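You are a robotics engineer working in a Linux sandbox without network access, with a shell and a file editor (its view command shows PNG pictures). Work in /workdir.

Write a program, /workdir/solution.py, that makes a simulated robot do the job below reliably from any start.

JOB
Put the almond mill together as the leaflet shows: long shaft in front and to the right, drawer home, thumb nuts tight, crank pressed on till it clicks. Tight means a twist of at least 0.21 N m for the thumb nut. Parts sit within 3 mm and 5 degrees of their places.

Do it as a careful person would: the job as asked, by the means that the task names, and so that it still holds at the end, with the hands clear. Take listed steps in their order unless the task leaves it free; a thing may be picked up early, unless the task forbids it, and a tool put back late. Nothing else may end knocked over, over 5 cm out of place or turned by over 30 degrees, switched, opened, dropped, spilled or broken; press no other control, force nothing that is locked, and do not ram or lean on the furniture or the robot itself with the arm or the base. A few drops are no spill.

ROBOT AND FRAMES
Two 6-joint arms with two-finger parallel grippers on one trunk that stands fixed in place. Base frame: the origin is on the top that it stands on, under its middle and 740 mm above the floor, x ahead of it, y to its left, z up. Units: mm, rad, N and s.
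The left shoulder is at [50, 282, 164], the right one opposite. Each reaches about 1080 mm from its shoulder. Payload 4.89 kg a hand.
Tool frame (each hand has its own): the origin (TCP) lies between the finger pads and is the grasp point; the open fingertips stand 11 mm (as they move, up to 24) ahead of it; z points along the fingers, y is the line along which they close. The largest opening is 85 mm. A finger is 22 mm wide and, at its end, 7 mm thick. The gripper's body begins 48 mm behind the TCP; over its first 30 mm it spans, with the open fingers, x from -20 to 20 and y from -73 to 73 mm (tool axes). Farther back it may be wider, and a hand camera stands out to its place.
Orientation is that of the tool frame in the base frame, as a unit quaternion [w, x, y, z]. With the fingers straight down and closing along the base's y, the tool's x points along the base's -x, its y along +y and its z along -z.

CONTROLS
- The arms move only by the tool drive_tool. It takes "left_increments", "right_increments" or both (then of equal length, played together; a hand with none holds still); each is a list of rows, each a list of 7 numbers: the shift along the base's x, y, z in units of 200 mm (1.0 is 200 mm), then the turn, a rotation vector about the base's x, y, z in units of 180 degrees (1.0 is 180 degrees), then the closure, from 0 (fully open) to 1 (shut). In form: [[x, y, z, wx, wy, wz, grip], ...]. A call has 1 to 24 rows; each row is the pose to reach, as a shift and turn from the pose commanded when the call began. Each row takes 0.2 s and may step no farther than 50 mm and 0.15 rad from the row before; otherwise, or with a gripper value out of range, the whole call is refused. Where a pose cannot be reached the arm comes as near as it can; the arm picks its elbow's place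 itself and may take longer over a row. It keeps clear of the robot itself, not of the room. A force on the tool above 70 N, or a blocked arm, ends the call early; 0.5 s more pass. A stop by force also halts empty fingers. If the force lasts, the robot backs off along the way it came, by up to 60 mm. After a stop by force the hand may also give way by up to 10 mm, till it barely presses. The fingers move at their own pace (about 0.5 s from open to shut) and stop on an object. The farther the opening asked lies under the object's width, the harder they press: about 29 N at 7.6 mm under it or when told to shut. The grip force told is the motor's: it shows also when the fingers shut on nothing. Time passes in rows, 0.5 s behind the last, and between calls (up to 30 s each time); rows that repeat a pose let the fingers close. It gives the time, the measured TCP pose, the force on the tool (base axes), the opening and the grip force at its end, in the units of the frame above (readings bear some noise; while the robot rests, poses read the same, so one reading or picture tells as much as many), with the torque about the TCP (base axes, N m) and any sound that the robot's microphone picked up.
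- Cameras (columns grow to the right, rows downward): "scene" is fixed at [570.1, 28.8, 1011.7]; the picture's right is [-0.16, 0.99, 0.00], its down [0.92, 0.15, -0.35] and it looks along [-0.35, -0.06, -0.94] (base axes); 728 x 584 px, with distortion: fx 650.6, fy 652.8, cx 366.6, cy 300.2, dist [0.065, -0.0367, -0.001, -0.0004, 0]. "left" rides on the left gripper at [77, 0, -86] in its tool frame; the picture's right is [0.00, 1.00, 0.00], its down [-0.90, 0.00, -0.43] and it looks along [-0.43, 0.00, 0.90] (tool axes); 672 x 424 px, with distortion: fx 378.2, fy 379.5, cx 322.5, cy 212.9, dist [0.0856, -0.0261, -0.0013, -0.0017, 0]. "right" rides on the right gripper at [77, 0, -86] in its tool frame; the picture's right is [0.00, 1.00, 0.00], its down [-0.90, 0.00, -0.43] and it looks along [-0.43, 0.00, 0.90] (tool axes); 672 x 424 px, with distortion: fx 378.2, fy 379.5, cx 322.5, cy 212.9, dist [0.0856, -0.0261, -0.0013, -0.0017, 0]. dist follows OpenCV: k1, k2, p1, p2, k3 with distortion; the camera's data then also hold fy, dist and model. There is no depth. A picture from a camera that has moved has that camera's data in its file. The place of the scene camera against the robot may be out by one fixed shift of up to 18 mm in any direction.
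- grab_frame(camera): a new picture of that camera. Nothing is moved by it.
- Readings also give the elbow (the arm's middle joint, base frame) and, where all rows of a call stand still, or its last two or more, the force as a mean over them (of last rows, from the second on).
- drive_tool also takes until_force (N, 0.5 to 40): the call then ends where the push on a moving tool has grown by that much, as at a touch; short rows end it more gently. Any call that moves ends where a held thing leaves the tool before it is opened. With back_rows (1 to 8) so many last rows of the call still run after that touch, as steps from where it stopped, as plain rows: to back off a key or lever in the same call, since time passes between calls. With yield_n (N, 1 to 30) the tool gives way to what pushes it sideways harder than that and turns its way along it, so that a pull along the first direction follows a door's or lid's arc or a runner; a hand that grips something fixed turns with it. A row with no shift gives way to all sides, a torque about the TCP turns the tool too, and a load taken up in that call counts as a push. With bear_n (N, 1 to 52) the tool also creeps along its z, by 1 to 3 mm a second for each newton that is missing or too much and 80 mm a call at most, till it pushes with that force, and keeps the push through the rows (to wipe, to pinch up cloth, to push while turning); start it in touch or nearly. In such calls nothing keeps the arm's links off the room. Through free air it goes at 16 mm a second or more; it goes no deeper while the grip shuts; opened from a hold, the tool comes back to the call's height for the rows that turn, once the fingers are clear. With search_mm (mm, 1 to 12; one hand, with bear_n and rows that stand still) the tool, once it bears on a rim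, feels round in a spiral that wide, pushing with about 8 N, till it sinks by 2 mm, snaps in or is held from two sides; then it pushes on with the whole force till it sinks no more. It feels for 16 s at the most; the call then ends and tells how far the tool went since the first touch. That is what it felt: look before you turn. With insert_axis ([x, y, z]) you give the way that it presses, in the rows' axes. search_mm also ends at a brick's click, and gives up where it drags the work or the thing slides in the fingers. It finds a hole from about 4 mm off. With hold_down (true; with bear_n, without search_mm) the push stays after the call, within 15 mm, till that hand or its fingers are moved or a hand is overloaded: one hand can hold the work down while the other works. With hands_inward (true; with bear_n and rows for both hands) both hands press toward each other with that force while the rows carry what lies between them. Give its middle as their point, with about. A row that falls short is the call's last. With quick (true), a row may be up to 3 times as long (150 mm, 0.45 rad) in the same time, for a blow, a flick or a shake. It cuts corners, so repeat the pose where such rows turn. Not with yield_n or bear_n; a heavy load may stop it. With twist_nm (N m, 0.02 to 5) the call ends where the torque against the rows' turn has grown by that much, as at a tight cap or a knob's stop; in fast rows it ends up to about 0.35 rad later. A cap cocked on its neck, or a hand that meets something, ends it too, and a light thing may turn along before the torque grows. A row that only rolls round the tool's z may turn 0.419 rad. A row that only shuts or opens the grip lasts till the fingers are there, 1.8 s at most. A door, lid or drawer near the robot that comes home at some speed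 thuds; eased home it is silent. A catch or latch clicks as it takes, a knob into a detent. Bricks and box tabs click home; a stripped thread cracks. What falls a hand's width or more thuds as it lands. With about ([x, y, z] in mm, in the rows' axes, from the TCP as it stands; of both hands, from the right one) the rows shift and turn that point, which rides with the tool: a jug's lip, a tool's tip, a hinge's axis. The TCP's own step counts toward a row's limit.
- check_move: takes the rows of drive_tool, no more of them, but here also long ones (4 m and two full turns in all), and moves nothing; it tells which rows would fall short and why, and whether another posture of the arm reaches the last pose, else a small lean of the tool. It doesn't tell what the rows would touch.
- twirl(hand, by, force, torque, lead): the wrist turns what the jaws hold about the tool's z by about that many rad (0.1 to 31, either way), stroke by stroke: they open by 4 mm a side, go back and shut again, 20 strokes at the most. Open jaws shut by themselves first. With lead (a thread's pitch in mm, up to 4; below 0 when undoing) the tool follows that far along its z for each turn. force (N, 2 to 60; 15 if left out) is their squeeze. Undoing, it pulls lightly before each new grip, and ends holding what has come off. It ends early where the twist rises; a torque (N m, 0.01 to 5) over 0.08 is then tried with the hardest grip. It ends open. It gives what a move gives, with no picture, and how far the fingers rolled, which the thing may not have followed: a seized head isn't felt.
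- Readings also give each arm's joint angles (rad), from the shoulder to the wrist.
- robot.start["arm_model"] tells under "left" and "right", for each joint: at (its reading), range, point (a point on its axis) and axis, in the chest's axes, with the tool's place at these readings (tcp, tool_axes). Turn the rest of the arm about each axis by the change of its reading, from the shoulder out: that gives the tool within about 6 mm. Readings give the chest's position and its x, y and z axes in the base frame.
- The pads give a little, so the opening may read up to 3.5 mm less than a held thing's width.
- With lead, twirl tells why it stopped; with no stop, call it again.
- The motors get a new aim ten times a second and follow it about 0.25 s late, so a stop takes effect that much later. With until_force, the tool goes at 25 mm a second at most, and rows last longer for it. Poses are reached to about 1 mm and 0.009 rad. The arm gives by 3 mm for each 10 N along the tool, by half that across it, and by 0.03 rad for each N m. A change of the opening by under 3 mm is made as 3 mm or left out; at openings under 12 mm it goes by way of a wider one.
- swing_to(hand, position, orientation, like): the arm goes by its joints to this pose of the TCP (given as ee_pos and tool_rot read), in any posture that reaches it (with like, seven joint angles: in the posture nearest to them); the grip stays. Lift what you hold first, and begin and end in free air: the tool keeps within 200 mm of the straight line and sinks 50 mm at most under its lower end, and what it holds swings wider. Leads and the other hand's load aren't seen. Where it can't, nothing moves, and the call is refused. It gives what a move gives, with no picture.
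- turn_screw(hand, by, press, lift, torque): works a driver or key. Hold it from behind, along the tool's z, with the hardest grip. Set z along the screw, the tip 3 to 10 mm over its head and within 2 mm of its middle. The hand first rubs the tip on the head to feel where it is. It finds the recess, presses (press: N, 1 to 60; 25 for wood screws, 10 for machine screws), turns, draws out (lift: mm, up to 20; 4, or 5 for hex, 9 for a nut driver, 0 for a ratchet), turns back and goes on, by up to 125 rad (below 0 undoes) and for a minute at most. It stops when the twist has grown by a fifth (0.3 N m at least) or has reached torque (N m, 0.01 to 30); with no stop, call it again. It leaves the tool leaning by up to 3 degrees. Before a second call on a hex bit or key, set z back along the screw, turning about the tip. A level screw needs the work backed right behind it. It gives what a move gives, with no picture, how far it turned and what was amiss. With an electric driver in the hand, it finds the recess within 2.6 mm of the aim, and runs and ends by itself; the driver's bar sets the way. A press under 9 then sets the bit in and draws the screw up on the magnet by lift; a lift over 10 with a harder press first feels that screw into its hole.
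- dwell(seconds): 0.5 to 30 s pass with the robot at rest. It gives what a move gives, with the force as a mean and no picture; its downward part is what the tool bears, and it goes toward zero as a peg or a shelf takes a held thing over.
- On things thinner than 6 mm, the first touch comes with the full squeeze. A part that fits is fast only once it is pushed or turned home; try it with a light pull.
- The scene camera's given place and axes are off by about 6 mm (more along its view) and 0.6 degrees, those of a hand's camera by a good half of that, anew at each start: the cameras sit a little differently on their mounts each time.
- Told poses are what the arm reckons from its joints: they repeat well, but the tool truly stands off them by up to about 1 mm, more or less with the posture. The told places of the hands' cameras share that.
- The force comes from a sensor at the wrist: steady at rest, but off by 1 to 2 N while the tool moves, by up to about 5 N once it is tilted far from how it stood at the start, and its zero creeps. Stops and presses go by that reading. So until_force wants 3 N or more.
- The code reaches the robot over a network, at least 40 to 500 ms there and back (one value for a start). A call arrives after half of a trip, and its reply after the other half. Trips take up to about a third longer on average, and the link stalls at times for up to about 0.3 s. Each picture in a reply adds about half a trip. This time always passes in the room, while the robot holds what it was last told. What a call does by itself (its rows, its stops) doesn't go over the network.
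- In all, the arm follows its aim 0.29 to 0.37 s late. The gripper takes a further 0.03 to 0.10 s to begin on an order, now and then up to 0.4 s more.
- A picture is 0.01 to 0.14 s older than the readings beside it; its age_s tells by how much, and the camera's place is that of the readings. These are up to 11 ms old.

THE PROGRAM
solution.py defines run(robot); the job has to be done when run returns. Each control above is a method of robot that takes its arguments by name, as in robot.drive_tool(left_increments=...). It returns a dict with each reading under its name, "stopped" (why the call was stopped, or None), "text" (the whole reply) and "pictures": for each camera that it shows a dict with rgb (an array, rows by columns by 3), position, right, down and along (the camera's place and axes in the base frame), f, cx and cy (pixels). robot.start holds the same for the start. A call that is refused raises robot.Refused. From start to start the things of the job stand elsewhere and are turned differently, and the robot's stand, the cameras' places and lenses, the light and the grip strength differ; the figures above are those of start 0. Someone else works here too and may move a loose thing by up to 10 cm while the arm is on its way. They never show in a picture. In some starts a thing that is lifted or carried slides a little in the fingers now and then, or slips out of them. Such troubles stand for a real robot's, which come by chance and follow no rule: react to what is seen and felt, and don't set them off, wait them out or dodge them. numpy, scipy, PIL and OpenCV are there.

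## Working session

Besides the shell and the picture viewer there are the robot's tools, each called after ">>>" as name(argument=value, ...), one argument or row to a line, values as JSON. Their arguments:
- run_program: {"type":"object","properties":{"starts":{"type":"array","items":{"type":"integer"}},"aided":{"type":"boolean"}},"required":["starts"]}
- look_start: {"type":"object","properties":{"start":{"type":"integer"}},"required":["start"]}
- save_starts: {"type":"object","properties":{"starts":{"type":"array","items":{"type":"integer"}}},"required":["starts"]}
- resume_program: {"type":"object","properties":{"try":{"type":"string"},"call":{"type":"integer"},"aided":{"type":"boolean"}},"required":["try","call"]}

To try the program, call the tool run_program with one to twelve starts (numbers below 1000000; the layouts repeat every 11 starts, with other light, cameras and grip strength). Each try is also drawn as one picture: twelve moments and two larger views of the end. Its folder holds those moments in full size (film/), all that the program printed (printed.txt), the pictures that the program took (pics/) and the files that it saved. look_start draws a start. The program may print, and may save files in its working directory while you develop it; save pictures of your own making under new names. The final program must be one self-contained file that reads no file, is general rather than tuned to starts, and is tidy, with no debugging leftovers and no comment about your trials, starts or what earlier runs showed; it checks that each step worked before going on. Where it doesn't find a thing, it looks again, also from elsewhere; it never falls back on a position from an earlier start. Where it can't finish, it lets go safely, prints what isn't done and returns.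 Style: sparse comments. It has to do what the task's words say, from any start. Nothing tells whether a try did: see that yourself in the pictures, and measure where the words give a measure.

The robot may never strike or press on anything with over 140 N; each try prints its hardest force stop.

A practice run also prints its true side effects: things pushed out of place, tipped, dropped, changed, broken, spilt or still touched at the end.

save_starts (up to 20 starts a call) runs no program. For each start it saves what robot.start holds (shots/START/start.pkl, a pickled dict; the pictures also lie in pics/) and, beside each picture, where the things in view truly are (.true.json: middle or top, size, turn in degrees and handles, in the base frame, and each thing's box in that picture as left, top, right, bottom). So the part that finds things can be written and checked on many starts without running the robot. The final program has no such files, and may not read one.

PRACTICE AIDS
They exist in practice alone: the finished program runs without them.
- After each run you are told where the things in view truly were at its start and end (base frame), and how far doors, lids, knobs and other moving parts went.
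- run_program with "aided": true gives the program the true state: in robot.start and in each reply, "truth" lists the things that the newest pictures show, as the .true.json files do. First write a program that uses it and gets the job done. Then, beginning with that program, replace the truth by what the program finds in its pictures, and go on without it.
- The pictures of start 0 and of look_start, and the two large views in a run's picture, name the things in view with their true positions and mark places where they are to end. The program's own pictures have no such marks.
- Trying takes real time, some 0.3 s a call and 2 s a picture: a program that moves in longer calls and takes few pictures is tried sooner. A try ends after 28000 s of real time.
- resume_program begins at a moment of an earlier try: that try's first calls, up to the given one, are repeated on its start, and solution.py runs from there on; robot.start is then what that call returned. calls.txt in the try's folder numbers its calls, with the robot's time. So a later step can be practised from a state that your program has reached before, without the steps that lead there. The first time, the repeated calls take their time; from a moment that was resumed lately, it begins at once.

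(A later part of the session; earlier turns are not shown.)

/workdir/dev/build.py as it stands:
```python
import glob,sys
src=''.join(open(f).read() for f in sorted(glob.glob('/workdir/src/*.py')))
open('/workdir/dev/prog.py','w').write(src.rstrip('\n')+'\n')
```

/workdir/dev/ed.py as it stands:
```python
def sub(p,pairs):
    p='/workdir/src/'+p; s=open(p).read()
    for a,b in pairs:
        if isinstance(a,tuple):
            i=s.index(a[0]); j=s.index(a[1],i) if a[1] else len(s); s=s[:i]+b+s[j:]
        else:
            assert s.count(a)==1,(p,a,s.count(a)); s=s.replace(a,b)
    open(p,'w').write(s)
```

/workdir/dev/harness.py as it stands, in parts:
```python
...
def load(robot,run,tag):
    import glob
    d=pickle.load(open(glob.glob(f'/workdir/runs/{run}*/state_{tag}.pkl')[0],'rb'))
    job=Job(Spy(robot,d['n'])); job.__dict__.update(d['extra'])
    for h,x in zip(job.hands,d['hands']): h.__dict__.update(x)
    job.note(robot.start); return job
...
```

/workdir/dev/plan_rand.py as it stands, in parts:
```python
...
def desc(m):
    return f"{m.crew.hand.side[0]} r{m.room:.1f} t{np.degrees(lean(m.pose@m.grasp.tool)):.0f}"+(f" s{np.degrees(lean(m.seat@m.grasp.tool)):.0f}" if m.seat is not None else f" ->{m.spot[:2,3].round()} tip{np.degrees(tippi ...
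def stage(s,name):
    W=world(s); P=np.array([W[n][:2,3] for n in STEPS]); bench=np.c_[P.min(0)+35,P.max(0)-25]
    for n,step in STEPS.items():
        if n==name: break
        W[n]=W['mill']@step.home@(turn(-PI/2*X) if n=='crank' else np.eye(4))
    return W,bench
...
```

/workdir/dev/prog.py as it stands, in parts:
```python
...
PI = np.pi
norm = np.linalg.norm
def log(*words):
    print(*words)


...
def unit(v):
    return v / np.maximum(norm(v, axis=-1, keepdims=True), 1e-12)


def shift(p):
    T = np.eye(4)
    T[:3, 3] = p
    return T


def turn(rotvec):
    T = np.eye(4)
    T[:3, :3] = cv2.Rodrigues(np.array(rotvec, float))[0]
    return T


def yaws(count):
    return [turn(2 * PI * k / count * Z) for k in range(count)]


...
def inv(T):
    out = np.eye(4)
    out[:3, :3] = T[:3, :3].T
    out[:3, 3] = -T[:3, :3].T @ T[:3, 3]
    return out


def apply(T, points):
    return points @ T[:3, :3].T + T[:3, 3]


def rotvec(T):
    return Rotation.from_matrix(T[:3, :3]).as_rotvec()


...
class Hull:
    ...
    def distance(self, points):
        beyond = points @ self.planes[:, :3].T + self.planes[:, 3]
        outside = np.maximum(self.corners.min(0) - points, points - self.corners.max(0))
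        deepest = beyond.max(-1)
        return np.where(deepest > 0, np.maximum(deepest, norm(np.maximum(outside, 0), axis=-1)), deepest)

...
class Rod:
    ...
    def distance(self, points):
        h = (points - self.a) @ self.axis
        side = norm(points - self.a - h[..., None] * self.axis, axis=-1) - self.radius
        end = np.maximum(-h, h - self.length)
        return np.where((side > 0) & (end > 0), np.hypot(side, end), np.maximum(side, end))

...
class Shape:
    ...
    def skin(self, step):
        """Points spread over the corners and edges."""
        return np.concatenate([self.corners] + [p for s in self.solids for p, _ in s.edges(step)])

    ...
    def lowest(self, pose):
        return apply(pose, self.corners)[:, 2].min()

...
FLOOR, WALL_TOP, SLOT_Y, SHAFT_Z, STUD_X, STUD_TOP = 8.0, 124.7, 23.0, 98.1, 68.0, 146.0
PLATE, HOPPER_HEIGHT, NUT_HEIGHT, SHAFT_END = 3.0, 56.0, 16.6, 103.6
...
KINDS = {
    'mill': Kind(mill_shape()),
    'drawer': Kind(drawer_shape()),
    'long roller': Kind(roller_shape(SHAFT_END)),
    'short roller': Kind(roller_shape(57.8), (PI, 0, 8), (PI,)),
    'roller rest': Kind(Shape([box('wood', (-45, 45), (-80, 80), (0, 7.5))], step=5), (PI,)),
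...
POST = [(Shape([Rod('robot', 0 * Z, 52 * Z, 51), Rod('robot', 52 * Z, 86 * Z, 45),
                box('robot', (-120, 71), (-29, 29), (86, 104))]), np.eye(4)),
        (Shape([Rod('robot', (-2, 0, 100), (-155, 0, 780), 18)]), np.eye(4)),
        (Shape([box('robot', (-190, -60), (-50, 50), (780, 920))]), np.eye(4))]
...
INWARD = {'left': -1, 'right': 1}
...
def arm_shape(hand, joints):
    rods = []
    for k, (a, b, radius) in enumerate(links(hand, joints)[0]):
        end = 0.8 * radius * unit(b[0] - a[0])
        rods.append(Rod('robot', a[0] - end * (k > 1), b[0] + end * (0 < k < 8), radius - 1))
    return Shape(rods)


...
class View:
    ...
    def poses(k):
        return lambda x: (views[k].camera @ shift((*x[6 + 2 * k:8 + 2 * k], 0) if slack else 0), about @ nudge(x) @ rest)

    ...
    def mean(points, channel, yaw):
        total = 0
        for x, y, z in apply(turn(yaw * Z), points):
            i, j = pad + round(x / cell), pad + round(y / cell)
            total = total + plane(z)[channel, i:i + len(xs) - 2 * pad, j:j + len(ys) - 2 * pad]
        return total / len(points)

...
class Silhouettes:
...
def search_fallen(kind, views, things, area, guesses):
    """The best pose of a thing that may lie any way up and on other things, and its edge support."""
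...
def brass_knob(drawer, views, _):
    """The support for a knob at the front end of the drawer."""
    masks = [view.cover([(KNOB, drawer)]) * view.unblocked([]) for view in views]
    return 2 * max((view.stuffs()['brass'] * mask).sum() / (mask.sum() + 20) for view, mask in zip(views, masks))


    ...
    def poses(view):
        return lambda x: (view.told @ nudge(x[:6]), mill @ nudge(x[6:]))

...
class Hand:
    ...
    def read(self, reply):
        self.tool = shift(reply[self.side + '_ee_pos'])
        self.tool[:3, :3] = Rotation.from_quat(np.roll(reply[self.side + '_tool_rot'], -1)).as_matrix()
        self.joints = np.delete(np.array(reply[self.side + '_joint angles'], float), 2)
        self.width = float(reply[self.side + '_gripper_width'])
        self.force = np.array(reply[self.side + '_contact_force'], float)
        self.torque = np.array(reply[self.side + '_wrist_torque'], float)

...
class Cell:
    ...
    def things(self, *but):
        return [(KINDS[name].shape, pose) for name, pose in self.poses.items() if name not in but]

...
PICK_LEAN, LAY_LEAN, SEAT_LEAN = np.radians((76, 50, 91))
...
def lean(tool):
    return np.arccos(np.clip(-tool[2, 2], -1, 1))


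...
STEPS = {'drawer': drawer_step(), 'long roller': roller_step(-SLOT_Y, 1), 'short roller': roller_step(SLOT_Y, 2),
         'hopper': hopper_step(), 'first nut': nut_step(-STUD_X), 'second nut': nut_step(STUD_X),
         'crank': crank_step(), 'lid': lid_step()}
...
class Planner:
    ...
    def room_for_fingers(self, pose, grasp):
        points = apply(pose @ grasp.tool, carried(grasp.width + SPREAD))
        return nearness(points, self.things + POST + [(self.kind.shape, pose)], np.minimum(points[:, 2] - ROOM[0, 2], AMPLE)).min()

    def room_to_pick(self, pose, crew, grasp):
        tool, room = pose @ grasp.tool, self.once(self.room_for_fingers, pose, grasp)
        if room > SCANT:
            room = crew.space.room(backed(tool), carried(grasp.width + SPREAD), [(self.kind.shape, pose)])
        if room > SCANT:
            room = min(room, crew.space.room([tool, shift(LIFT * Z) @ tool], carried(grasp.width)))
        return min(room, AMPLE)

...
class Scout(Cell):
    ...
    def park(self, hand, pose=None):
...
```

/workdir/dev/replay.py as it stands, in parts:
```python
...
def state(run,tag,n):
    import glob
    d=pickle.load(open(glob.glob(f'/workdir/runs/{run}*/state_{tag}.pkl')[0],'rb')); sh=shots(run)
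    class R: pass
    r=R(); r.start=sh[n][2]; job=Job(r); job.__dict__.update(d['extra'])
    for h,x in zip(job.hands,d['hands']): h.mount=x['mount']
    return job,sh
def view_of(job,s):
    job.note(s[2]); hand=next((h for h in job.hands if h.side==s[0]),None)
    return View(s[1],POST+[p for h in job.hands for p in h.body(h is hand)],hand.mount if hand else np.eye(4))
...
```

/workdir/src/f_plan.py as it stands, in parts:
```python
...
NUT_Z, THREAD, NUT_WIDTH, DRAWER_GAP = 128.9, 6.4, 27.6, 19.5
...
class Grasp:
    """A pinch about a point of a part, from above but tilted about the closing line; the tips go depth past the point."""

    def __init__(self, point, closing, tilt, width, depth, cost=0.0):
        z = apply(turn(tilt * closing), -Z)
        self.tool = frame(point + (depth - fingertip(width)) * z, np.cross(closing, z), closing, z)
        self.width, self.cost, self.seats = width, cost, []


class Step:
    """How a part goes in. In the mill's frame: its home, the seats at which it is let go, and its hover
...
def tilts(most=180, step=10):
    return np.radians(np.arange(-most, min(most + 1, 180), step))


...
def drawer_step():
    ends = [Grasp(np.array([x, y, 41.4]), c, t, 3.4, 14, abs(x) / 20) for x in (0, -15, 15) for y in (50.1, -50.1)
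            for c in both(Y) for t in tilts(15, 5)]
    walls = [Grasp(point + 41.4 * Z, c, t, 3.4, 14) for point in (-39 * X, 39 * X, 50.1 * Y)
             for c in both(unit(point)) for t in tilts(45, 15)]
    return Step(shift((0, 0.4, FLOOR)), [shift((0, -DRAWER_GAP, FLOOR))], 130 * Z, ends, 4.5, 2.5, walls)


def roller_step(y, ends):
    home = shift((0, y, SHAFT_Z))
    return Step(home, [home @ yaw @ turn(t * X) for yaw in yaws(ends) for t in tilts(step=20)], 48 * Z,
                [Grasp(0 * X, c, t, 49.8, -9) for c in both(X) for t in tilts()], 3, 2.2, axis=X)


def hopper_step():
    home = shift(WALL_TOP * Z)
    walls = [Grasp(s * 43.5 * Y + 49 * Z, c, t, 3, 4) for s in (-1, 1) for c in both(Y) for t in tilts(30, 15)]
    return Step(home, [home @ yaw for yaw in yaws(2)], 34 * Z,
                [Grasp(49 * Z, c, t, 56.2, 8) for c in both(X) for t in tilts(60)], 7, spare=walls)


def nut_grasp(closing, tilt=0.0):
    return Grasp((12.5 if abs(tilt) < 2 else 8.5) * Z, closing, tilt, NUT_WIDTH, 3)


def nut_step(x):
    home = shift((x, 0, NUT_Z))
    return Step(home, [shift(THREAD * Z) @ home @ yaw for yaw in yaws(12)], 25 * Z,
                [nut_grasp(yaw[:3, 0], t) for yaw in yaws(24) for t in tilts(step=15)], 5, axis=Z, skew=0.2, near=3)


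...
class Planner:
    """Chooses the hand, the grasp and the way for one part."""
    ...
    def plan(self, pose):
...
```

View /tmp/a.png

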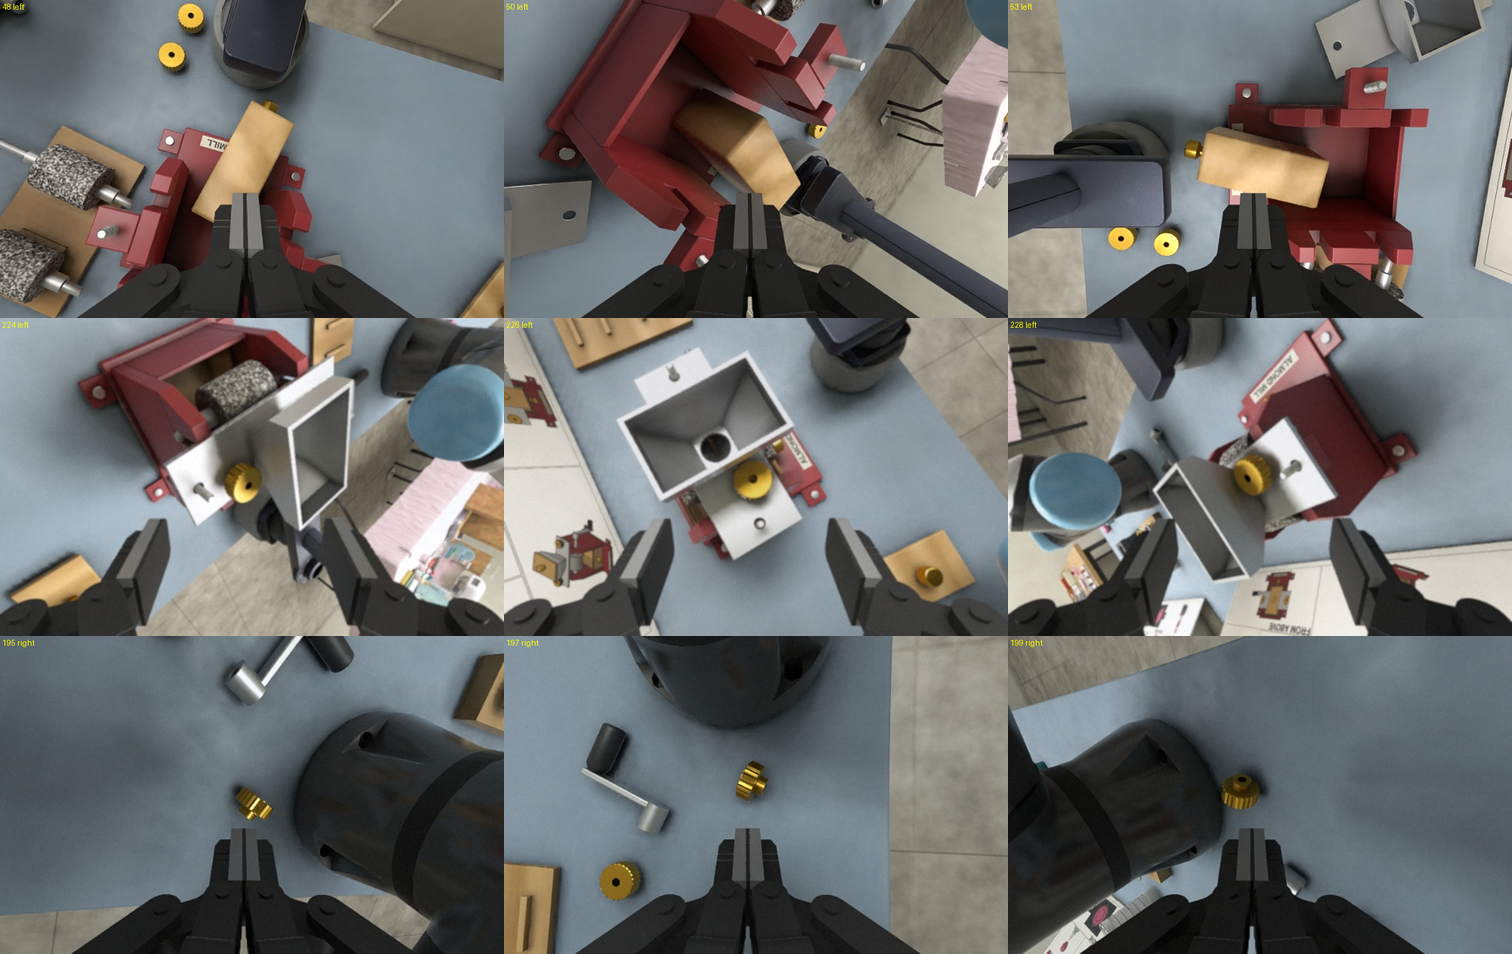

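```bash
cd /workdir && python3 - <<'EOF'
import glob,re
n=0
for f in sorted(glob.glob('runs/0[2-4]*/log.txt')):
    L=open(f).read().split('\n'); 
    full=any('state survey' in l for l in L); n+=full
    for i,l in enumerate(L):
        if 'slipped out' in l:
            inj=any('INJECT' in x for x in L[max(0,i-4):i])
            sp=[x for x in L[i+1:i+14] if ' spot ' in x and 'plan' not in x and 'None' not in x]
            k=next((j for j,x in enumerate(L[i+1:]) if ' plan ' in x or 'PRINT' in x),0)
            sp=[x for x in L[i+1:i+1+k] if ' spot ' in x and 'None' not in x]
            t=re.sub(r'\s+',' ',re.sub(r'array|\.\d+','',sp[-1].split('spot',1)[1])) if sp else ''
            print(f.split('/')[1],'inj' if inj else 'NAT',t[:80],'|',re.sub(r'\s+',' ',L[i+1+k][5:45]))
print(n)
EOF
cat dev/plan_rand.py
```

```text
026_start22 NAT  | plan hopper right [330. 310. 330.] room 
026_start24 NAT  | plan hopper left [ 330. -310. 330.] roo
026_start24 NAT  | plan crank right [330. 310. 330.] room 4
026_start25 NAT  | plan first nut right [330. 310. 330.] ro
026_start25 NAT  | plan first nut right [330. 310. 330.] ro
026_start27 NAT  | plan second nut right [330. 310. 330.] r
026_start27 NAT  | plan lid left [ 330. -310. 330.] room 5
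026_start28 NAT  | plan second nut right [330. 310. 330.] r
026_start30 NAT  | PRINT Stopped: the lid was not found.
026_start32 NAT  | plan lid left [ 330. -310. 330.] room 5
028_start1 inj  hopper [275 120 17] 3 (([279, 126, 27 ]), 0, -0) 0 | plan hopper left [ 330. -310. 330.] roo
028_start1 NAT  first nut [ 59 -85 8 ] 3 (([ 57 , -86, 10]), 42, -0) 0 | plan first nut right [330. 310. 330.] ro
028_start1 inj  first nut [35 54 13 ] 3 (([30 , 53, 8 ]), 0, -0) 0 | plan first nut right [380. 180. 600.] ro
028_start1 NAT  | PRINT Not done: first nut, second nut, c
028_start3 inj  hopper [ 51 -146 18] 3 (([ 42, -163, 27 ]), 0, 0) 0 | plan hopper right [330. 310. 330.] room 
028_start3 inj  first nut [301 62 8 ] 3 (([301, 61, 8 ]), 180, 0) 0 | plan first nut left [ 330. -310. 330.] 
028_start3 NAT  first nut [322 120 17] 3 (([316, 121, 13 ]), 90, 0) 0 | plan first nut right [330. 310. 330.] ro
028_start3 inj  | PRINT Stopped: the second nut was not fo
028_start6 inj  hopper [309 194 30] 3 (([309, 194 , 30]), 3, 0) 0 | plan hopper left [ 330. -310. 330.] roo
028_start6 inj  first nut [133 -51 28] 3 (([132. , -61, 8 ]), 0, 0) 0 | plan first nut right [330. 310. 330.] ro
028_start6 inj  second nut [198 -81 17] 3 (([208, -87, 13 ]), 90, -0) 0 | plan second nut right [330. 310. 330.] r
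028_start6 inj  crank [ 127 -222 19 ] 3 (([ 103, -235, 9. ]), 0, -0) 0 | plan crank right [330. 310. 330.] room 4
028_start6 inj  lid [ 59 164 17. ] 3 (([ 59, 165, 17. ]), 0, 0) 0 | plan lid left [ 330. -310. 330.] room 5
028_start9 NAT  drawer [188 131 23 ] 3 (([188, 132, 22]), 3, -0) 0 | plan drawer left [ 330. -310. 330.] roo
028_start9 inj  hopper [338 119 27 ] 3 (([338, 119, 27 ]), 0, 0) 0 | plan hopper left [ 330. -310. 330.] roo
028_start9 inj  first nut [ 122 -125 8 ] 3 (([ 123, -125, 8 ]), 180, -0) 0 | plan first nut right [330. 310. 330.] ro
028_start9 NAT  first nut [ 31 -96 8 ] 3 (([ 32, -97, 8 ]), 180, -0) 0 | plan first nut right [330. 310. 330.] ro
028_start9 inj  second nut [ 158 -130 20] 3 (([ 152, -137, 8 ]), 0, -0) 0 | plan second nut right [330. 310. 330.] r
028_start9 inj  crank [ 186 -166 20] 3 (([ 181, -174, 12]), 8, -0) 0 | plan crank right [330. 310. 330.] room 5
028_start9 inj  lid [118 299 17. ] 3 (([118, 299, 17. ]), 0, -0) 0 | plan lid left [ 330. -310. 330.] room 5
033_start36 NAT  hopper [ 56 -135 17] 3 (([ 63, -144, 27 ]), 0, -0) 0 | plan hopper right [330. 310. 330.] room 
033_start36 NAT  lid [ 243 -121 20] 3 (([252, -93, 17. ]), 0, 0) 0 | plan lid right [330. 310. 330.] room 5.0
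033_start38 NAT  hopper [305 233 19] 3 (([300, 262, 27 ]), 0, -0) 0 | plan hopper left [ 330. -310. 330.] roo
033_start38 NAT  first nut [ 29 -101 8 ] 3 (([ 29, -101. , 8 ]), 180, 0) 0 | plan first nut right [330. 310. 330.] ro
033_start38 NAT  first nut [ 100 -272 10] 3 (([ 100, -269, 13]), 88, 0) 0 | plan first nut right [330. 310. 330.] ro
033_start38 NAT  crank [ 17 -164 8] 3 (([ 18, -163, 9. ]), 0, -0) 0 | plan crank right [330. 310. 330.] room 5
033_start41 NAT  lid [180 169 17. ] 3 (([180, 169, 17. ]), 0, 0) 0 | plan lid left [ 330. -310. 330.] room 5
044_start45 NAT  drawer [137 97 22 ] 3 (([122, 139, 20 ]), 0, -0) 0 | plan drawer left [ 330. -310. 330.] roo
044_start46 NAT  first nut [ 70 -100 18] 3 (([ 64, -108, 8 ]), 0, 0) 0 | plan first nut right [330. 310. 330.] ro
044_start46 NAT  | PRINT Trying again: the left arm has no 
044_start49 NAT  first nut [ 129 -164 8 ] 3 (([ 128, -164. , 8 ]), 0, 0) 0 | plan first nut right [330. 310. 330.] ro
044_start54 NAT  hopper [301 167 19] 3 (([303, 167, 27 ]), 0, 0) 0 | plan hopper left [ 330. -310. 330.] roo
044_start54 NAT  first nut [131 -97. 19] 3 (([ 127, -104, 6]), 9, -2) 0 | plan first nut right [330. 310. 330.] ro
046_start56 NAT  crank [ 160 -147 24] 3 (([ 87, -220, 9. ]), 0, -0) 0 | plan crank right [330. 310. 330.] room 5
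046_start58 NAT  second nut [186 -78 13 ] 3 (([188 , -78, 8 ]), 0, -0) 0 | plan second nut right [330. 310. 330.] r
046_start63 NAT  hopper [287 217 19] 3 (([278, 235, 27 ]), 0, 0) 0 | plan hopper left [ 330. -310. 330.] roo
047_start23 NAT  drawer [139 16 51] 3 (([139, 16, 48]), 91, 7) 0 | PRINT Trying again: no hand has room to 
047_start25 inj  short roller [145 225 29] 3 (([145, 224, 29]), 23, 7) 0 | plan short roller left [ 330. -310. 330
047_start25 inj  first nut [187 -77 21] 3 (([188, -77, 8 ]), 0, -0) 0 | plan first nut right [330. 310. 330.] ro
047_start25 NAT  first nut [189 -76 13] 3 (([190, -84 , 10]), 42, -0) 0 | plan first nut right [330. 310. 330.] ro
047_start25 inj  crank [274 232. 21] 3 (([295, 242, 9. ]), 0, 0) 0 | plan crank left [ 330. -310. 330.] room
047_start25 inj  lid [ 244 -163 19] 3 (([ 241, -166, 17. ]), 0, 0) 0 | plan lid right [330. 310. 330.] room 5.0
047_start28 inj  short roller [248 69 96] 3 (([248, 69, 95]), 87, 61) 0 | plan short roller left [ 330. -310. 330
047_start28 inj  first nut [201 96 140] 3 (([116, -32, 13 ]), 90, 0) 0 | plan first nut right [330. 310. 330.] ro
047_start30 inj  drawer [133 172 20] 3 (([164, 184, 20 ]), 0, -0) 0 | plan drawer left [ 330. -310. 330.] roo
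047_start30 inj  hopper [276 152 18] 3 (([276 , 161, 27 ]), 0, -0) 0 | plan hopper left [ 330. -310. 330.] roo
047_start30 NAT  first nut [ 46 -288 15 ] 3 (([ 40 , -299, 13 ]), 90, 0) 0 | PRINT Trying again: no hand has room to 
047_start32 inj  long roller [ 123 -122 21] 3 (([ 147, -118, 22. ]), 0, -0) 0 | plan long roller right [330. 310. 330.] 
047_start32 inj  hopper [345 231 27 ] 3 (([345, 230, 27 ]), 0, 0) 0 | plan hopper left [ 330. -310. 330.] roo
047_start32 inj  first nut [ 83 -42 18] 3 (([ 84, -57, 8 ]), 0, -0) 0 | plan first nut right [330. 310. 330.] ro
047_start32 inj  crank [ 106 -185 19] 3 (([ 92, -170, 9. ]), 0, -0) 0 | plan crank right [330. 310. 330.] room 4
047_start33 inj  drawer [246 -51 18] 3 (([238, -95, 20 ]), 0, -0) 0 | plan drawer right [330. 310. 330.] room 
047_start33 inj  hopper [ 84 -105 17] 3 (([ 33, -141, 27 ]), 0, 0) 0 | plan hopper right [330. 310. 330.] room 
047_start33 inj  second nut [ 20 110 8 ] 3 (([ 20, 110, 8 ]), 180, 0) 0 | plan second nut left [ 330. -310. 330.]
047_start33 inj  lid [ 258 -161 20 ] 3 (([ 263, -156, 17. ]), 0, 0) 0 | plan lid right [330. 310. 330.] room 5.0
62
import sys; sys.path.insert(0,'/workdir/dev')
from mock import *
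import prog,time
hands=[Hand(s) for s in INWARD]
def desc(m):
    return f"{m.crew.hand.side[0]} r{m.room:.1f} t{np.degrees(lean(m.pose@m.grasp.tool)):.0f}"+(f" s{np.degrees(lean(m.seat@m.grasp.tool)):.0f}" if m.seat is not None else f" ->{m.spot[:2,3].round()} tip{np.degrees(tipping(m.spot)):.0f}")
def stage(s,name):
    W=world(s); P=np.array([W[n][:2,3] for n in STEPS]); bench=np.c_[P.min(0)+35,P.max(0)-25]
    for n,step in STEPS.items():
        if n==name: break
        W[n]=W['mill']@step.home@(turn(-PI/2*X) if n=='crank' else np.eye(4))
    return W,bench
def solve(name,W,bench):
    o=''
    for k in range(4):
        try: m=Planner(name,W,hands,[]).plan(W[name]); m.pose=W[name]
        except NoWay: return False,o+'NONE'
        o+=desc(m)+' '
        if m.seat is not None: return True,o
        W[name]=m.spot
        if name.endswith('nut') and .1<tipping(m.spot)<3:
            r=NUT.rests[2 if tipping(m.spot)<1.27 else 3].pose; z=m.spot[:3,2]
            W[name]=shift(m.spot[:3,3]*(1,1,0))@turn((np.arctan2(z[1],z[0])+PI/2)*Z)@r
    return False,o+'LOOP'
def moved(W,name,rng,rests):
    kind=KINDS[name]; others=[(KINDS[n].shape,p) for n,p in W.items() if n!=name and not('roller' in name and n=='roller rest')]+POST+[(arm_shape(s,np.array([0,0,1.5,1.5,1.5,0])),np.eye(4)) for s in INWARD]
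    if 'roller' in name: others.append((KINDS['roller rest'].shape,W['roller rest']))
    for _ in range(300):
        a=rng.uniform(0,2*PI); d=rng.uniform(30,100)
        rest=kind.rests[rng.integers(len(kind.rests)) if rests else 0].pose if 'roller' not in name else KINDS['short roller'].rests[1].pose
        pose=shift(W[name][:3,3]*(1,1,0)+d*np.array([np.cos(a),np.sin(a),0]))@turn(rng.uniform(-PI,PI)*Z if rests else rotvec(W[name])+rng.normal(0,.2)*Z)@rest
        P=apply(pose,kind.shape.skin(6))
        if P[:,0].min()>-50 and min(sh.distance(apply(inv(p),P)).min() for sh,p in others)>8: return pose
if __name__=='__main__':
    rng=np.random.default_rng(int(sys.argv[1])); rests=int(sys.argv[2]); names=eval(sys.argv[4]) if len(sys.argv)>4 else list(STEPS); T0=time.time(); n=0; bad=0
    while time.time()-T0<float(sys.argv[3]):
        s=int(rng.integers(11)); name=names[n%len(names)]; W,bench=stage(s,name); pose=moved(W,name,rng,rests); n+=1
        if pose is None: continue
        W[name]=pose; t=time.time(); ok,o=solve(name,W,bench); bad+=not ok
        if not ok or time.time()-t>12 or len(sys.argv)>5: print(s,name,pose[:2,3].round(),round(np.degrees(np.arctan2(pose[1,0],pose[0,0]))),'tip',round(np.degrees(tipping(pose))),o,'%.0fs'%(time.time()-t),flush=True)
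    print('cases',n,'bad',bad)
```

```bash
cd /workdir && sed -n 240,366p src/d_vision.py
```

```text
        main, *others = (mean(points, channel, yaw) for channel, points in enumerate(rest.faces.values()))
        return (main - 0.6 * mean(rest.around, 0, yaw)) * (0.4 + 0.6 * others[0] if others else 1)

    angles = np.arange(0, max(rest.period - 0.01, 0.01), PI / 24)
    score = np.array([rate(yaw) for yaw in angles])
    peaks = np.argwhere((score == maximum_filter(score, 5, mode=('wrap', 'nearest', 'nearest'))) & (score > 0.1))
    peaks = sorted(map(tuple, peaks), key=lambda p: -score[p])[:count]
    return [(shift((xs[pad + i], ys[pad + j], 0)) @ turn(angles[k] * Z) @ rest.pose, score[k, i, j]) for k, i, j in peaks]


def search(shape, rest, views, things, area):
    """The best pose of a thing in one of its rests, and its edge support."""
    best, support, score = None, 0, 0
    for guess, colour in colour_search(rest, views, things, area, 5):
        if colour > max(0.7 * score, 0.2):
            pose, share = fit(shape, guess, views, things, slack=SLACK)
            if colour * share > score * support:
                best, support, score = pose, share, colour
    return best, support


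class Silhouettes:
    """Lays a thing's silhouette on the pixels that have its colours and belong to no known thing."""

    def __init__(self, kind, views, things):
        self.shape, self.views, self.things, self.gains = kind.shape, views, things, []
        for view in views:
            like = [view.stuffs()[stuff] * (1 - view.cover(things, ALIKE[stuff])) for stuff in kind.rests[0].faces]
            gain = 2 * np.max(like, axis=0) - 1
            self.gains.append(view.unblocked([]) * np.where(gain < 0, 0.3 + 0.7 * view.unblocked(things), 1) * gain)

    def gain(self, pose):
        return sum(gain[view.cover([(self.shape, pose)]) > 0].sum() for view, gain in zip(self.views, self.gains))

    def centred(self, middle, rotation):
        return shift(middle) @ rotation @ shift(-self.shape.middle)

    def climb(self, pose, sizes, freedoms=range(6)):
        best = self.gain(pose)
        for size, k, sign in product(sizes, freedoms, (1, -1)):
            step = sign * size * np.eye(6)[k] * np.repeat((self.shape.radius / 2, 1), 3)
            while True:
                trial = self.centred(apply(pose, self.shape.middle) + step[:3], turn(step[3:]) @ turn(rotvec(pose)))
                if (score := self.gain(trial)) <= best:
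                    break
                pose, best = trial, score
        return pose

    def best(self, poses, count):
        return sorted(poses, key=lambda pose: -self.gain(pose))[:count]

    def middles(self, area, count):
        """The places, on the table or on other things, where the colours stand out most."""
        cell = self.shape.radius / 5
        grid = np.stack(np.meshgrid(*(np.arange(low, high, cell) for low, high in (*area, (cell, 230))), indexing='ij'), -1)
        total = sum(lookup(gain, view.project(grid.reshape(len(grid), -1, 3))) for view, gain in zip(self.views, self.gains))
        total = np.maximum(total.reshape(grid.shape[:3]), 0) ** 2
        total = gaussian_filter(total, 1.3) - gaussian_filter(total, 5)
        peaks = (total == maximum_filter(total, 5)) & (total > 0.05)
        places = grid[peaks][np.argsort(-total[peaks])]
        return places[np.abs(above(places, self.things)) < self.shape.radius][:count]


def search_mill(views):
    """The mill is too tall and hollow for a view from above, so it is found by its silhouette."""
    kind, level = KINDS['mill'], (0, 1, 5)
    shades = Silhouettes(kind, views, [])
    rough = [shades.climb(shades.centred(apply(pose, kind.shape.middle), yaw), (0.17,), level)
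             for pose, _ in colour_search(kind.rests[0], views, [], AREA, 1) for yaw in yaws(12)]
    fits = [fit(kind.shape, shades.climb(pose, (0.1, 0.05, 0.025), level), views, []) for pose in shades.best(rough, 3)]
    return max(fits, key=lambda f: f[1], default=(None, 0))


def search_fallen(kind, views, things, area, guesses):
    """The best pose of a thing that may lie any way up and on other things, and its edge support."""
    found = [search(kind.shape, rest, views, things, area) for rest in kind.rests]
    if max(support for _, support in found) < 0.75:
        shades = Silhouettes(kind, views, things)
        ways = [yaw @ turn(tilt * axis) for yaw in yaws(12) for axis in (X, Y) for tilt in np.arange(-2, 3) * PI / 4]
        poses = [shades.centred(middle, way) for middle in shades.middles(area, 3) for way in ways]
        for count, sizes in ((30, (0.3,)), (12, (0.2, 0.1))):
            poses = [shades.climb(pose, sizes) for pose in shades.best(poses, count)]

        def settle(guess):
            pose, support = fit(kind.shape, guess, views, things, TUMBLED, (9, 5, 4, 3, 2, 2), slack=SLACK)
            lies = -4 < above(apply(pose, kind.points), things).min() < 8 and shades.gain(pose) > 0
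            return (pose, 0.85 * support) if lies else (None, 0)

        found += [settle(guess) for guess in poses + guesses + [pose for pose, _ in found if pose is not None]]
        best = max(found, key=lambda f: f[1])[0]
        found += [] if best is None else [settle(best @ turn(PI * Z))]
    return max(found, key=lambda f: f[1])


def search_leaflet(mill, views):
    """The leaflet stands behind the mill and faces the same way."""
    area = [(c - 200, c + 200) for c in apply(mill, 280 * Y)[:2]]
    found = colour_search(KINDS['leaflet'].rests[0], views, [(KINDS['mill'].shape, mill)], area, 20)
    return next((pose for pose, score in found if score > 0.4 and gap(pose, mill)[1] < 0.5), None)


def long_shaft(roller, views, things):
    """The support for a long shaft at the right end of a roller."""
    if above(apply(roller, LONG_END.corners), things).min() < -3:
        return 0
    return fit(LONG_END, roller, views, things, (1.5, 1.5, 0.7, 1e-4, 1e-4, 0.03), (4, 3, 2), slack=SLACK)[1]


def brass_knob(drawer, views, _):
    """The support for a knob at the front end of the drawer."""
    masks = [view.cover([(KNOB, drawer)]) * view.unblocked([]) for view in views]
    return 2 * max((view.stuffs()['brass'] * mask).sum() / (mask.sum() + 20) for view, mask in zip(views, masks))


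def calibrate(views, tool, mill):
    """A hand camera's true mount and the mill's pose, from pictures of the mill; tool is the pose at the last one."""
    def poses(view):
        return lambda x: (view.told @ nudge(x[:6]), mill @ nudge(x[6:]))

    sights = [(view, KINDS['mill'].shape, poses(view), view.blockers) for view in views]
    spread = (2.5, 2.5, 5, 0.006, 0.006, 0.006, 10, 10, 0.1, 1e-4, 1e-4, 0.1)
    x = align(sights, spread, (20, 12, 8, 6, 4, 3, 2, 2))[0]
    mount, last = nudge(x[:6]), views[-1]
    offset = align([(last, OPEN_PADS, lambda d: (last.told @ shift(d) @ mount, tool), [])], (1, 1, 1), (8, 5, 3, 2))[0]
    return shift(offset) @ mount, mill @ nudge(x[6:])
```

```bash
cd /workdir && cp -r src /tmp/src_ctx8 && python3 - <<'EOF'
import sys; sys.path.insert(0,'dev')
from ed import sub
sub('f_plan.py',[
("""    \"\"\"A pinch about a point of a part, from above but tilted about the closing line; the tips go depth past the point.\"\"\"
""","""    \"\"\"A pinch about a point of a part, tilted about the closing line from above; the tips go depth past the point.\"\"\"
"""),
("        z = apply(turn(tilt * closing), -Z)\n",
 "        z = apply(turn(tilt * closing), unit(np.cross(closing, np.cross(closing, Z if abs(closing[2]) < 0.99 else X))))\n"),
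("""    return Step(shift((0, 0.4, FLOOR)), [shift((0, -DRAWER_GAP, FLOOR))], 130 * Z, ends, 4.5, 2.5, walls)""",
"""    sides = [Grasp(np.array([x, y, 20.7]), c, t, 41.4, 10, 1) for x, y in (*product((-35, 35), (-20, 20)), (0, 46))
             for c in both(Z) for t in tilts(step=15)]
    knob = [Grasp(np.array([0, -66, 24]), c, t, 16.6, 4, 3) for c in both(X) + both(Z) for t in tilts(step=15)]
    return Step(shift((0, 0.4, FLOOR)), [shift((0, -DRAWER_GAP, FLOOR))], 130 * Z, ends, 4.5, 2.5, walls + sides + knob)"""),
("""    return Step(home, [home @ yaw @ turn(t * X) for yaw in yaws(ends) for t in tilts(step=20)], 48 * Z,
                [Grasp(0 * X, c, t, 49.8, -9) for c in both(X) for t in tilts()], 3, 2.2, axis=X)""",
"""    round_about = [Grasp(0 * X, apply(turn(a * X), Y), t, 44, 4, 1) for a in tilts(step=20) for t in tilts(step=20)]
    return Step(home, [home @ yaw @ turn(t * X) for yaw in yaws(ends) for t in tilts(step=20)], 48 * Z,
                [Grasp(0 * X, c, t, 49.8, -9) for c in both(X) for t in tilts()], 3, 2.2, round_about, axis=X)"""),
("""    return Step(home, [home @ yaw for yaw in yaws(2)], 34 * Z,
                [Grasp(49 * Z, c, t, 56.2, 8) for c in both(X) for t in tilts(60)], 7, spare=walls)""",
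"""    ends = [Grasp(np.array([0, y, 49]), c, t, 56.2, 4, 1) for y in (-32, 32) for c in both(X) for t in tilts(step=15)]
    plate = [Grasp(np.array([x, 0, 1.5]), c, t, 60.2, 8, 2) for x in (-60, 0, 60) for c in both(Y) for t in tilts(step=15)]
    return Step(home, [home @ yaw for yaw in yaws(2)], 34 * Z,
                [Grasp(49 * Z, c, t, 56.2, 8) for c in both(X) for t in tilts(60)], 7, spare=walls + ends + plate)"""),
("""    return Step(home, [shift(THREAD * Z) @ home @ yaw for yaw in yaws(12)], 25 * Z,
                [nut_grasp(yaw[:3, 0], t) for yaw in yaws(24) for t in tilts(step=15)], 5, axis=Z, skew=0.2, near=3)""",
"""    rim = [nut_grasp(yaw[:3, 0], t) for yaw in yaws(24) for t in tilts(step=15)]
    faces = [Grasp(NUT_HEIGHT / 2 * Z, c, t, NUT_HEIGHT, 3, 3) for c in both(Z) for t in tilts()]
    return Step(home, [shift(THREAD * Z) @ home @ yaw for yaw in yaws(12)], 25 * Z, rim, 5, spare=faces, axis=Z, skew=0.2, near=3)"""),
])
EOF
python3 dev/build.py; cat > /tmp/c3.py <<'EOF'
import sys; sys.path.insert(0,'/workdir/dev')
from replay import *
import time
from plan_rand import desc
prog.log=lambda *a: None
import os
for run,tag,name,ks in [('047_start23','survey','drawer',(48,50,53)),('047_start28','hopper','first nut',(224,226,228)),('047_start30','hopper','first nut',(195,197,199))]:
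    job,sh=state(run,tag,ks[0]); views=[view_of(job,sh[k]) for k in ks]
    c={'047_start23':(139,16),'047_start28':(204,98),'047_start30':(40,-300)}[run]
    f=f'/tmp/{run}.pkl'
    if not os.path.exists(f):
        pose,s=search_fallen(KINDS[name],views,job.things(name),[(a-100,a+100) for a in c],[])
        if name=='drawer':
            ends=[pose@y for y in yaws(2)]; pose=max(ends,key=lambda e:brass_knob(e,views,None))
        pickle.dump((pose,s),open(f,'wb'))
    pose,s=pickle.load(open(f,'rb')); job.poses[name]=pose
    print(run,apply(pose,KINDS[name].shape.middle),pose[:3,2],s)
    for k in range(3):
        t=time.time()
        try: m=Planner(name,job.poses,job.hands,[]).plan(job.poses[name]); m.pose=job.poses[name]; print('  ',desc(m),m.grasp.width,m.crew.park[:3,3],round(time.time()-t))
        except NoWay as e: print('  ',e,round(time.time()-t)); break
        if m.seat is not None: break
        job.poses[name]=m.spot
EOF
OMP_NUM_THREADS=1 timeout 550 python3 /tmp/c3.py
```

```text
047_start23 [138.77  16.41  48.48] [0.23 0.97 0.01] 0.6401375491014616
   r r5.0 t1 ->[  25. -187.] tip89 41.4 [330. 310. 330.] 32
   r r5.0 t44 ->[  13. -172.] tip0 3.4 [330. 310. 330.] 7
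   r r5.0 t10 s10 3.4 [330. 310. 330.] 1
047_start28 [205.3   95.59 140.47] [-0.06  0.73  0.68] 0.46095745694396517
   r r2.4 t47 s0 27.6 [380. 180. 600.] 3
047_start30 [  40.81 -299.2    13.6 ] [ 0.91 -0.42  0.  ] 0.7673289791738033
   r r5.0 t40 ->[  17. -203.] tip90 16.6 [330. 310. 330.] 6
   r r5.0 t45 s45 27.6 [330. 310. 330.] 2
```

```bash
cd /workdir && cat dev/mock.py | head -40; cat > dev/plan_fall.py <<'EOF'
import sys; sys.path.insert(0,'/workdir/dev')
from plan_rand import *
from scipy.optimize import minimize
prog.log=lambda *a: None
def topple(shape,R):
    """nearest stable rest of a rotated shape"""
    P=shape.skin(4); com=P.mean(0); P=P-com; d=R[:3,:3].T@-Z
    for step in (.03,.01,.003):
        for _ in range(200):
            a=unit(np.cross(d,[.3,.5,.81])); b=np.cross(d,a); ang=np.arange(24)*PI/12
            D=unit(d+step*(np.cos(ang)[:,None]*a+np.sin(ang)[:,None]*b)); h=(P@D.T).max(0)
            if h.min()>=(P@d).max()-1e-4: break
            d=D[h.argmin()]
    v=R[:3,:3]@d; ax=np.cross(v,-Z); T=turn(unit(ax)*np.arctan2(norm(ax),-v[2]))@R if norm(ax)>1e-9 else R
    T=T.copy(); T[:3,3]=0
    return shift(-np.r_[apply(T,shape.middle)[:2],shape.lowest(T)])@T
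def solve(name,W):
    o=''
    for k in range(5):
        try: m=plan(name,W); m.pose=W[name]
        except NoWay: return False,o+'NONE'
        o+=desc(m)+f' w{m.grasp.width:.0f} | '
        if m.seat is not None: return True,o
        W[name]=shift(apply(m.spot,KINDS[name].shape.middle)*(1,1,0))@topple(KINDS[name].shape,m.spot)
    return False,o+'LOOP'
def plan(name,W):
    return plan_move(name,W,hands,[]) if hasattr(prog,'plan_move') else Planner(name,W,hands,[]).plan(W[name])
def fallen(W,name,rng):
    kind=KINDS[name]; others=[(KINDS[n].shape,p) for n,p in W.items() if n!=name]+POST+[(arm_shape(s,np.array([0,0,1.5,1.5,1.5,0])),np.eye(4)) for s in INWARD]
    nut='nut' in name
    R=turn(rng.normal(size=3)*3) if rng.random()<(.8 if nut else .35) else turn(rotvec(W[name]))
    rest=turn(rng.uniform(-PI,PI)*Z)@topple(kind.shape,R); P=kind.shape.skin(6)
    def gapof(pose): Q=apply(pose,P); return min(sh.distance(apply(inv(p),Q)).min() for sh,p in others)
    for _ in range(300):
        at=(W[name][:3,3]+rng.uniform(0,1)*(W['mill'][:3,3]-W[name][:3,3]))*(1,1,0)+rng.normal(0,25,3)*(1,1,0)
        if gapof(shift(at)@rest)>0.5: break
    else: return None
    a=rng.uniform(0,2*PI); d=np.array([np.cos(a),np.sin(a),0])
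    for _ in range(int(rng.exponential(100 if nut or 'roller' in name else 30)/2)):
        if gapof(shift(at+2*d)@rest)<0.3 or at[0]<-30 or abs(at[1])>400 or at[0]>420: break
        at=at+2*d
    return shift(at)@rest,gapof(shift(at)@rest)
if __name__=='__main__':
    names=eval(sys.argv[3]); T0=time.time(); n=0; bad=0
    seeds=eval(sys.argv[1]) 
    for seed in seeds:
        if time.time()-T0>float(sys.argv[2]): break
        rng=np.random.default_rng(seed); s=int(rng.integers(11)); name=names[seed%len(names)]; W,_=stage(s,name); f=fallen(W,name,rng)
        if f is None: continue
        W[name]=pose=f[0]; n+=1; t=time.time(); ok,o=solve(name,W); bad+=not ok
        if not ok or time.time()-t>40 or len(sys.argv)>4: print(seed,'layout',s,name,apply(pose,KINDS[name].shape.middle).round(),'z',pose[:3,2].round(1),'gap %.0f'%f[1],o,'%.0fs'%(time.time()-t),flush=True)
    print('cases',n,'bad',bad,'last',seed)
EOF
export OMP_NUM_THREADS=1; (timeout 570 python3 dev/plan_fall.py "range(0,1000)" 480 "['first nut','second nut']" > /tmp/f1.txt 2>&1 &) ; timeout 570 python3 dev/plan_fall.py "range(1000,2000)" 480 "['drawer','long roller','short roller','hopper','crank','lid']" > /tmp/f2.txt 2>&1; sleep 5; cat /tmp/f1.txt /tmp/f2.txt
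```

```text
import sys; sys.path.insert(0,'/workdir/dev')
from data import *
class Mock:
    Refused=RuntimeError
    def __init__(s,start):
        s.start=pickle.load(open(f'/workdir/shots/{start}/start.pkl','rb')); s.r={k:v for k,v in s.start.items() if k not in('pictures','truth')}; s.r['stopped']=None; s.rows=0; s.calls=0
    def drive_tool(s,**a):
        s.calls+=1
        for h in INWARD:
            rows=a.get(h+'_increments')
            if not rows: continue
            assert len(rows)<=24
            T0=tool_of(s.r,h); P=T0
            for r in rows:
                T=turn(np.array(r[3:6])*PI)@T0; T[:3,3]=T0[:3,3]+200*np.array(r[:3]); d,an=gap(P,T); assert d<=50 and an<=.15,(d,an); P=T; s.rows+=1
            q=reach(h,P); s.r=dict(s.r); s.r[h+'_ee_pos']=P[:3,3]; s.r[h+'_tool_rot']=np.roll(Rotation.from_matrix(P[:3,:3]).as_quat(),1); s.r[h+'_joint angles']=np.insert(q,2,0); s.r[h+'_gripper_width']=max(85*(1-rows[-1][6]),3)
        return s.r
MILLS=pickle.load(open('/workdir/dev/mills.pkl','rb'))
def world(s):
    T=truth(s); T['first nut']=T.pop('nut 1'); T['second nut']=T.pop('nut 2'); T['mill']=MILLS[s%11]; return T
_w=world
def world(s):
    T=_w(s)
    if 'leaflet' not in T: T['leaflet']=shift((-172,0,0))@turn(PI/2*Z)
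    return T
2 layout 9 first nut [150. -68.  13.] z [ 0.9 -0.5  0. ] gap 1 NONE 2s
10 layout 8 first nut [ 129. -113.    8.] z [ 0.  0. -1.] gap 1 r r2.8 t45 ->[  43. -180.] tip85 w28 | r r5.0 t30 s60 w28 |  44s
14 layout 1 first nut [107. -59.   8.] z [ 0. -0. -1.] gap 2 r r1.5 t0 ->[  80. -165.] tip180 w28 | r r2.8 t45 ->[  88. -167.] tip85 w28 | r r5.0 t45 s45 w28 |  78s
40 layout 6 first nut [227. -16.  11.] z [0.3 0.6 0.7] gap 1 NONE 3s
45 layout 10 second nut [ 131. -158.    8.] z [ 0.  0. -1.] gap 40 r r2.8 t45 ->[  87. -150.] tip85 w28 | r r5.0 t31 s60 w28 |  66s
47 layout 1 second nut [  70. -250.    8.] z [-0.  0. -1.] gap 1 NONE 1s
48 layout 1 first nut [ 69. -65.  14.] z [ 0.4 -0.9  0. ] gap 1 NONE 1s
49 layout 0 second nut [158. 113.  13.] z [-1.  -0.2  0. ] gap 2 NONE 2s
50 layout 8 first nut [157. -64.   8.] z [0. 0. 1.] gap 1 NONE 2s
51 layout 4 second nut [  62. -115.    8.] z [ 0. -0. -1.] gap 30 r r2.8 t45 ->[  58. -191.] tip85 w28 | r r5.0 t16 ->[  28. -146.] tip90 w28 | r r4.3 t16 s75 w28 |  87s
cases 59 bad 6 last 59
1024 layout 6 crank [121. -96.  23.] z [-0.9  0.3 -0. ] gap 36 NONE 1s
1053 layout 3 hopper [  63. -273.   28.] z [ 0. -0. -1.] gap 2 r r5.0 t45 ->[ 138. -195.] tip85 w60 | r r5.0 t45 ->[ 138. -195.] tip85 w60 | r r5.0 t45 ->[ 138. -195.] tip85 w60 | r r5.0 t45 ->[ 138. -195.] tip85 w60 | r r5.0 t45 ->[ 138. -195.] tip85 w60 | LOOP 37s
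1055 layout 5 lid [ 91. 157.  19.] z [ 0.4  0.2 -0.9] gap 74 l r5.0 t18 ->[ 28. 177.] tip154 w60 | l r5.0 t18 ->[118. 192.] tip154 w60 | l r5.0 t53 ->[110. 180.] tip60 w60 | l r5.0 t15 s15 w18 |  64s
1065 layout 10 hopper [288. 185.  28.] z [ 0. -0. -1.] gap 48 l r5.0 t45 ->[280. 205.] tip85 w60 | l r5.0 t45 ->[240. 235.] tip85 w60 | l r5.0 t45 ->[260. 257.] tip85 w60 | l r5.0 t45 ->[280. 280.] tip85 w60 | l r5.0 t45 ->[240. 280.] tip85 w60 | LOOP 40s
1091 layout 6 lid [222. 145.  30.] z [-0. -1.  0.] gap 7 NONE 0s
1095 layout 0 hopper [  26. -124.   28.] z [ 0.  0. -1.] gap 30 r r5.0 t45 ->[  63. -180.] tip85 w60 | r r5.0 t45 ->[  35. -152.] tip85 w60 | r r2.3 t45 ->[  63. -180.] tip85 w60 | r r5.0 t45 ->[  35. -152.] tip85 w60 | r r2.3 t45 ->[  63. -180.] tip85 w60 | LOOP 66s
1104 layout 9 drawer [114. 140.  41.] z [ 1.  -0.3 -0. ] gap 1 l r5.0 t0 ->[ 46. 178.] tip90 w41 | l r5.0 t0 ->[ 22. 116.] tip90 w41 | l r2.7 t60 ->[ 35. 155.] tip0 w3 | l r5.0 t0 s0 w3 |  105s
cases 103 bad 5 last 1105
```

```bash
cd /workdir && cat > /tmp/why.py <<'EOF'
import sys; sys.path.insert(0,'/workdir/dev')
from plan_fall import *
names=['first nut','second nut']
for seed in (2,40,47,48,49,50):
    rng=np.random.default_rng(seed); s=int(rng.integers(11)); name=names[seed%len(names)]; W,_=stage(s,name); W[name]=pose=fallen(W,name,rng)[0]
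    P=apply(pose,KINDS[name].shape.skin(6))
    near=sorted((round(float(sh.distance(apply(inv(p),P)).min())),n) for n,sh,p in [(n,KINDS[n].shape,p) for n,p in W.items() if n!=name]+[('post',*p) for p in POST])[:2]
    out=[]
    for sp in (14,7,5):
        prog.SPREAD=sp; pl=Planner(name,W,hands,[]); G=[g for g in STEPS[name].grasps+STEPS[name].spare if lean(pose@g.tool)<PICK_LEAN]
        r=[pl.room_for_fingers(pose,g) for g in G]; ok=[g for g,x in zip(G,r) if x>1]
        out.append((sp,round(max(r),1),len(ok),round(max([pl.room_to_pick(pose,c,g) for g in ok[:40] for c in pl.crews],default=-9),1)))
    print(seed,apply(inv(W['mill']),apply(pose,KINDS[name].shape.middle)).round(),near,out,flush=True)
EOF
OMP_NUM_THREADS=1 timeout 500 python3 /tmp/why.py
```

```text
2 [ 78. -64.  13.] [(1, 'mill'), (25, 'drawer')] [(14, np.float64(1.4), 3, np.float64(1.0)), (7, np.float64(1.3), 1, np.float64(-1.9)), (5, np.float64(1.3), 1, np.float64(-1.9))]
40 [76. 13. 11.] [(1, 'mill'), (20, 'drawer')] [(14, np.float64(2.4), 5, np.float64(-1.1)), (7, np.float64(2.7), 5, np.float64(-1.1)), (5, np.float64(2.2), 5, np.float64(-1.1))]
47 [ 259. -145.    8.] [(1, 'crank'), (103, 'roller rest')] [(14, np.float64(1.0), 1, np.float64(-8.0)), (7, np.float64(-1.0), 0, -9), (5, np.float64(-0.9), 0, -9)]
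48 [  74. -145.   14.] [(1, 'second nut'), (34, 'post')] [(14, np.float64(-0.3), 0, -9), (7, np.float64(-1.7), 0, -9), (5, np.float64(-1.2), 0, -9)]
49 [ 74. -25.  13.] [(2, 'mill'), (18, 'drawer')] [(14, np.float64(5.0), 6, np.float64(-3.5)), (7, np.float64(3.7), 6, np.float64(-3.5)), (5, np.float64(2.7), 6, np.float64(-3.5))]
50 [ 74. -57.   8.] [(1, 'mill'), (20, 'drawer')] [(14, np.float64(3.0), 5, np.float64(0.5)), (7, np.float64(1.9), 3, np.float64(1.0)), (5, np.float64(1.9), 3, np.float64(1.0))]
```

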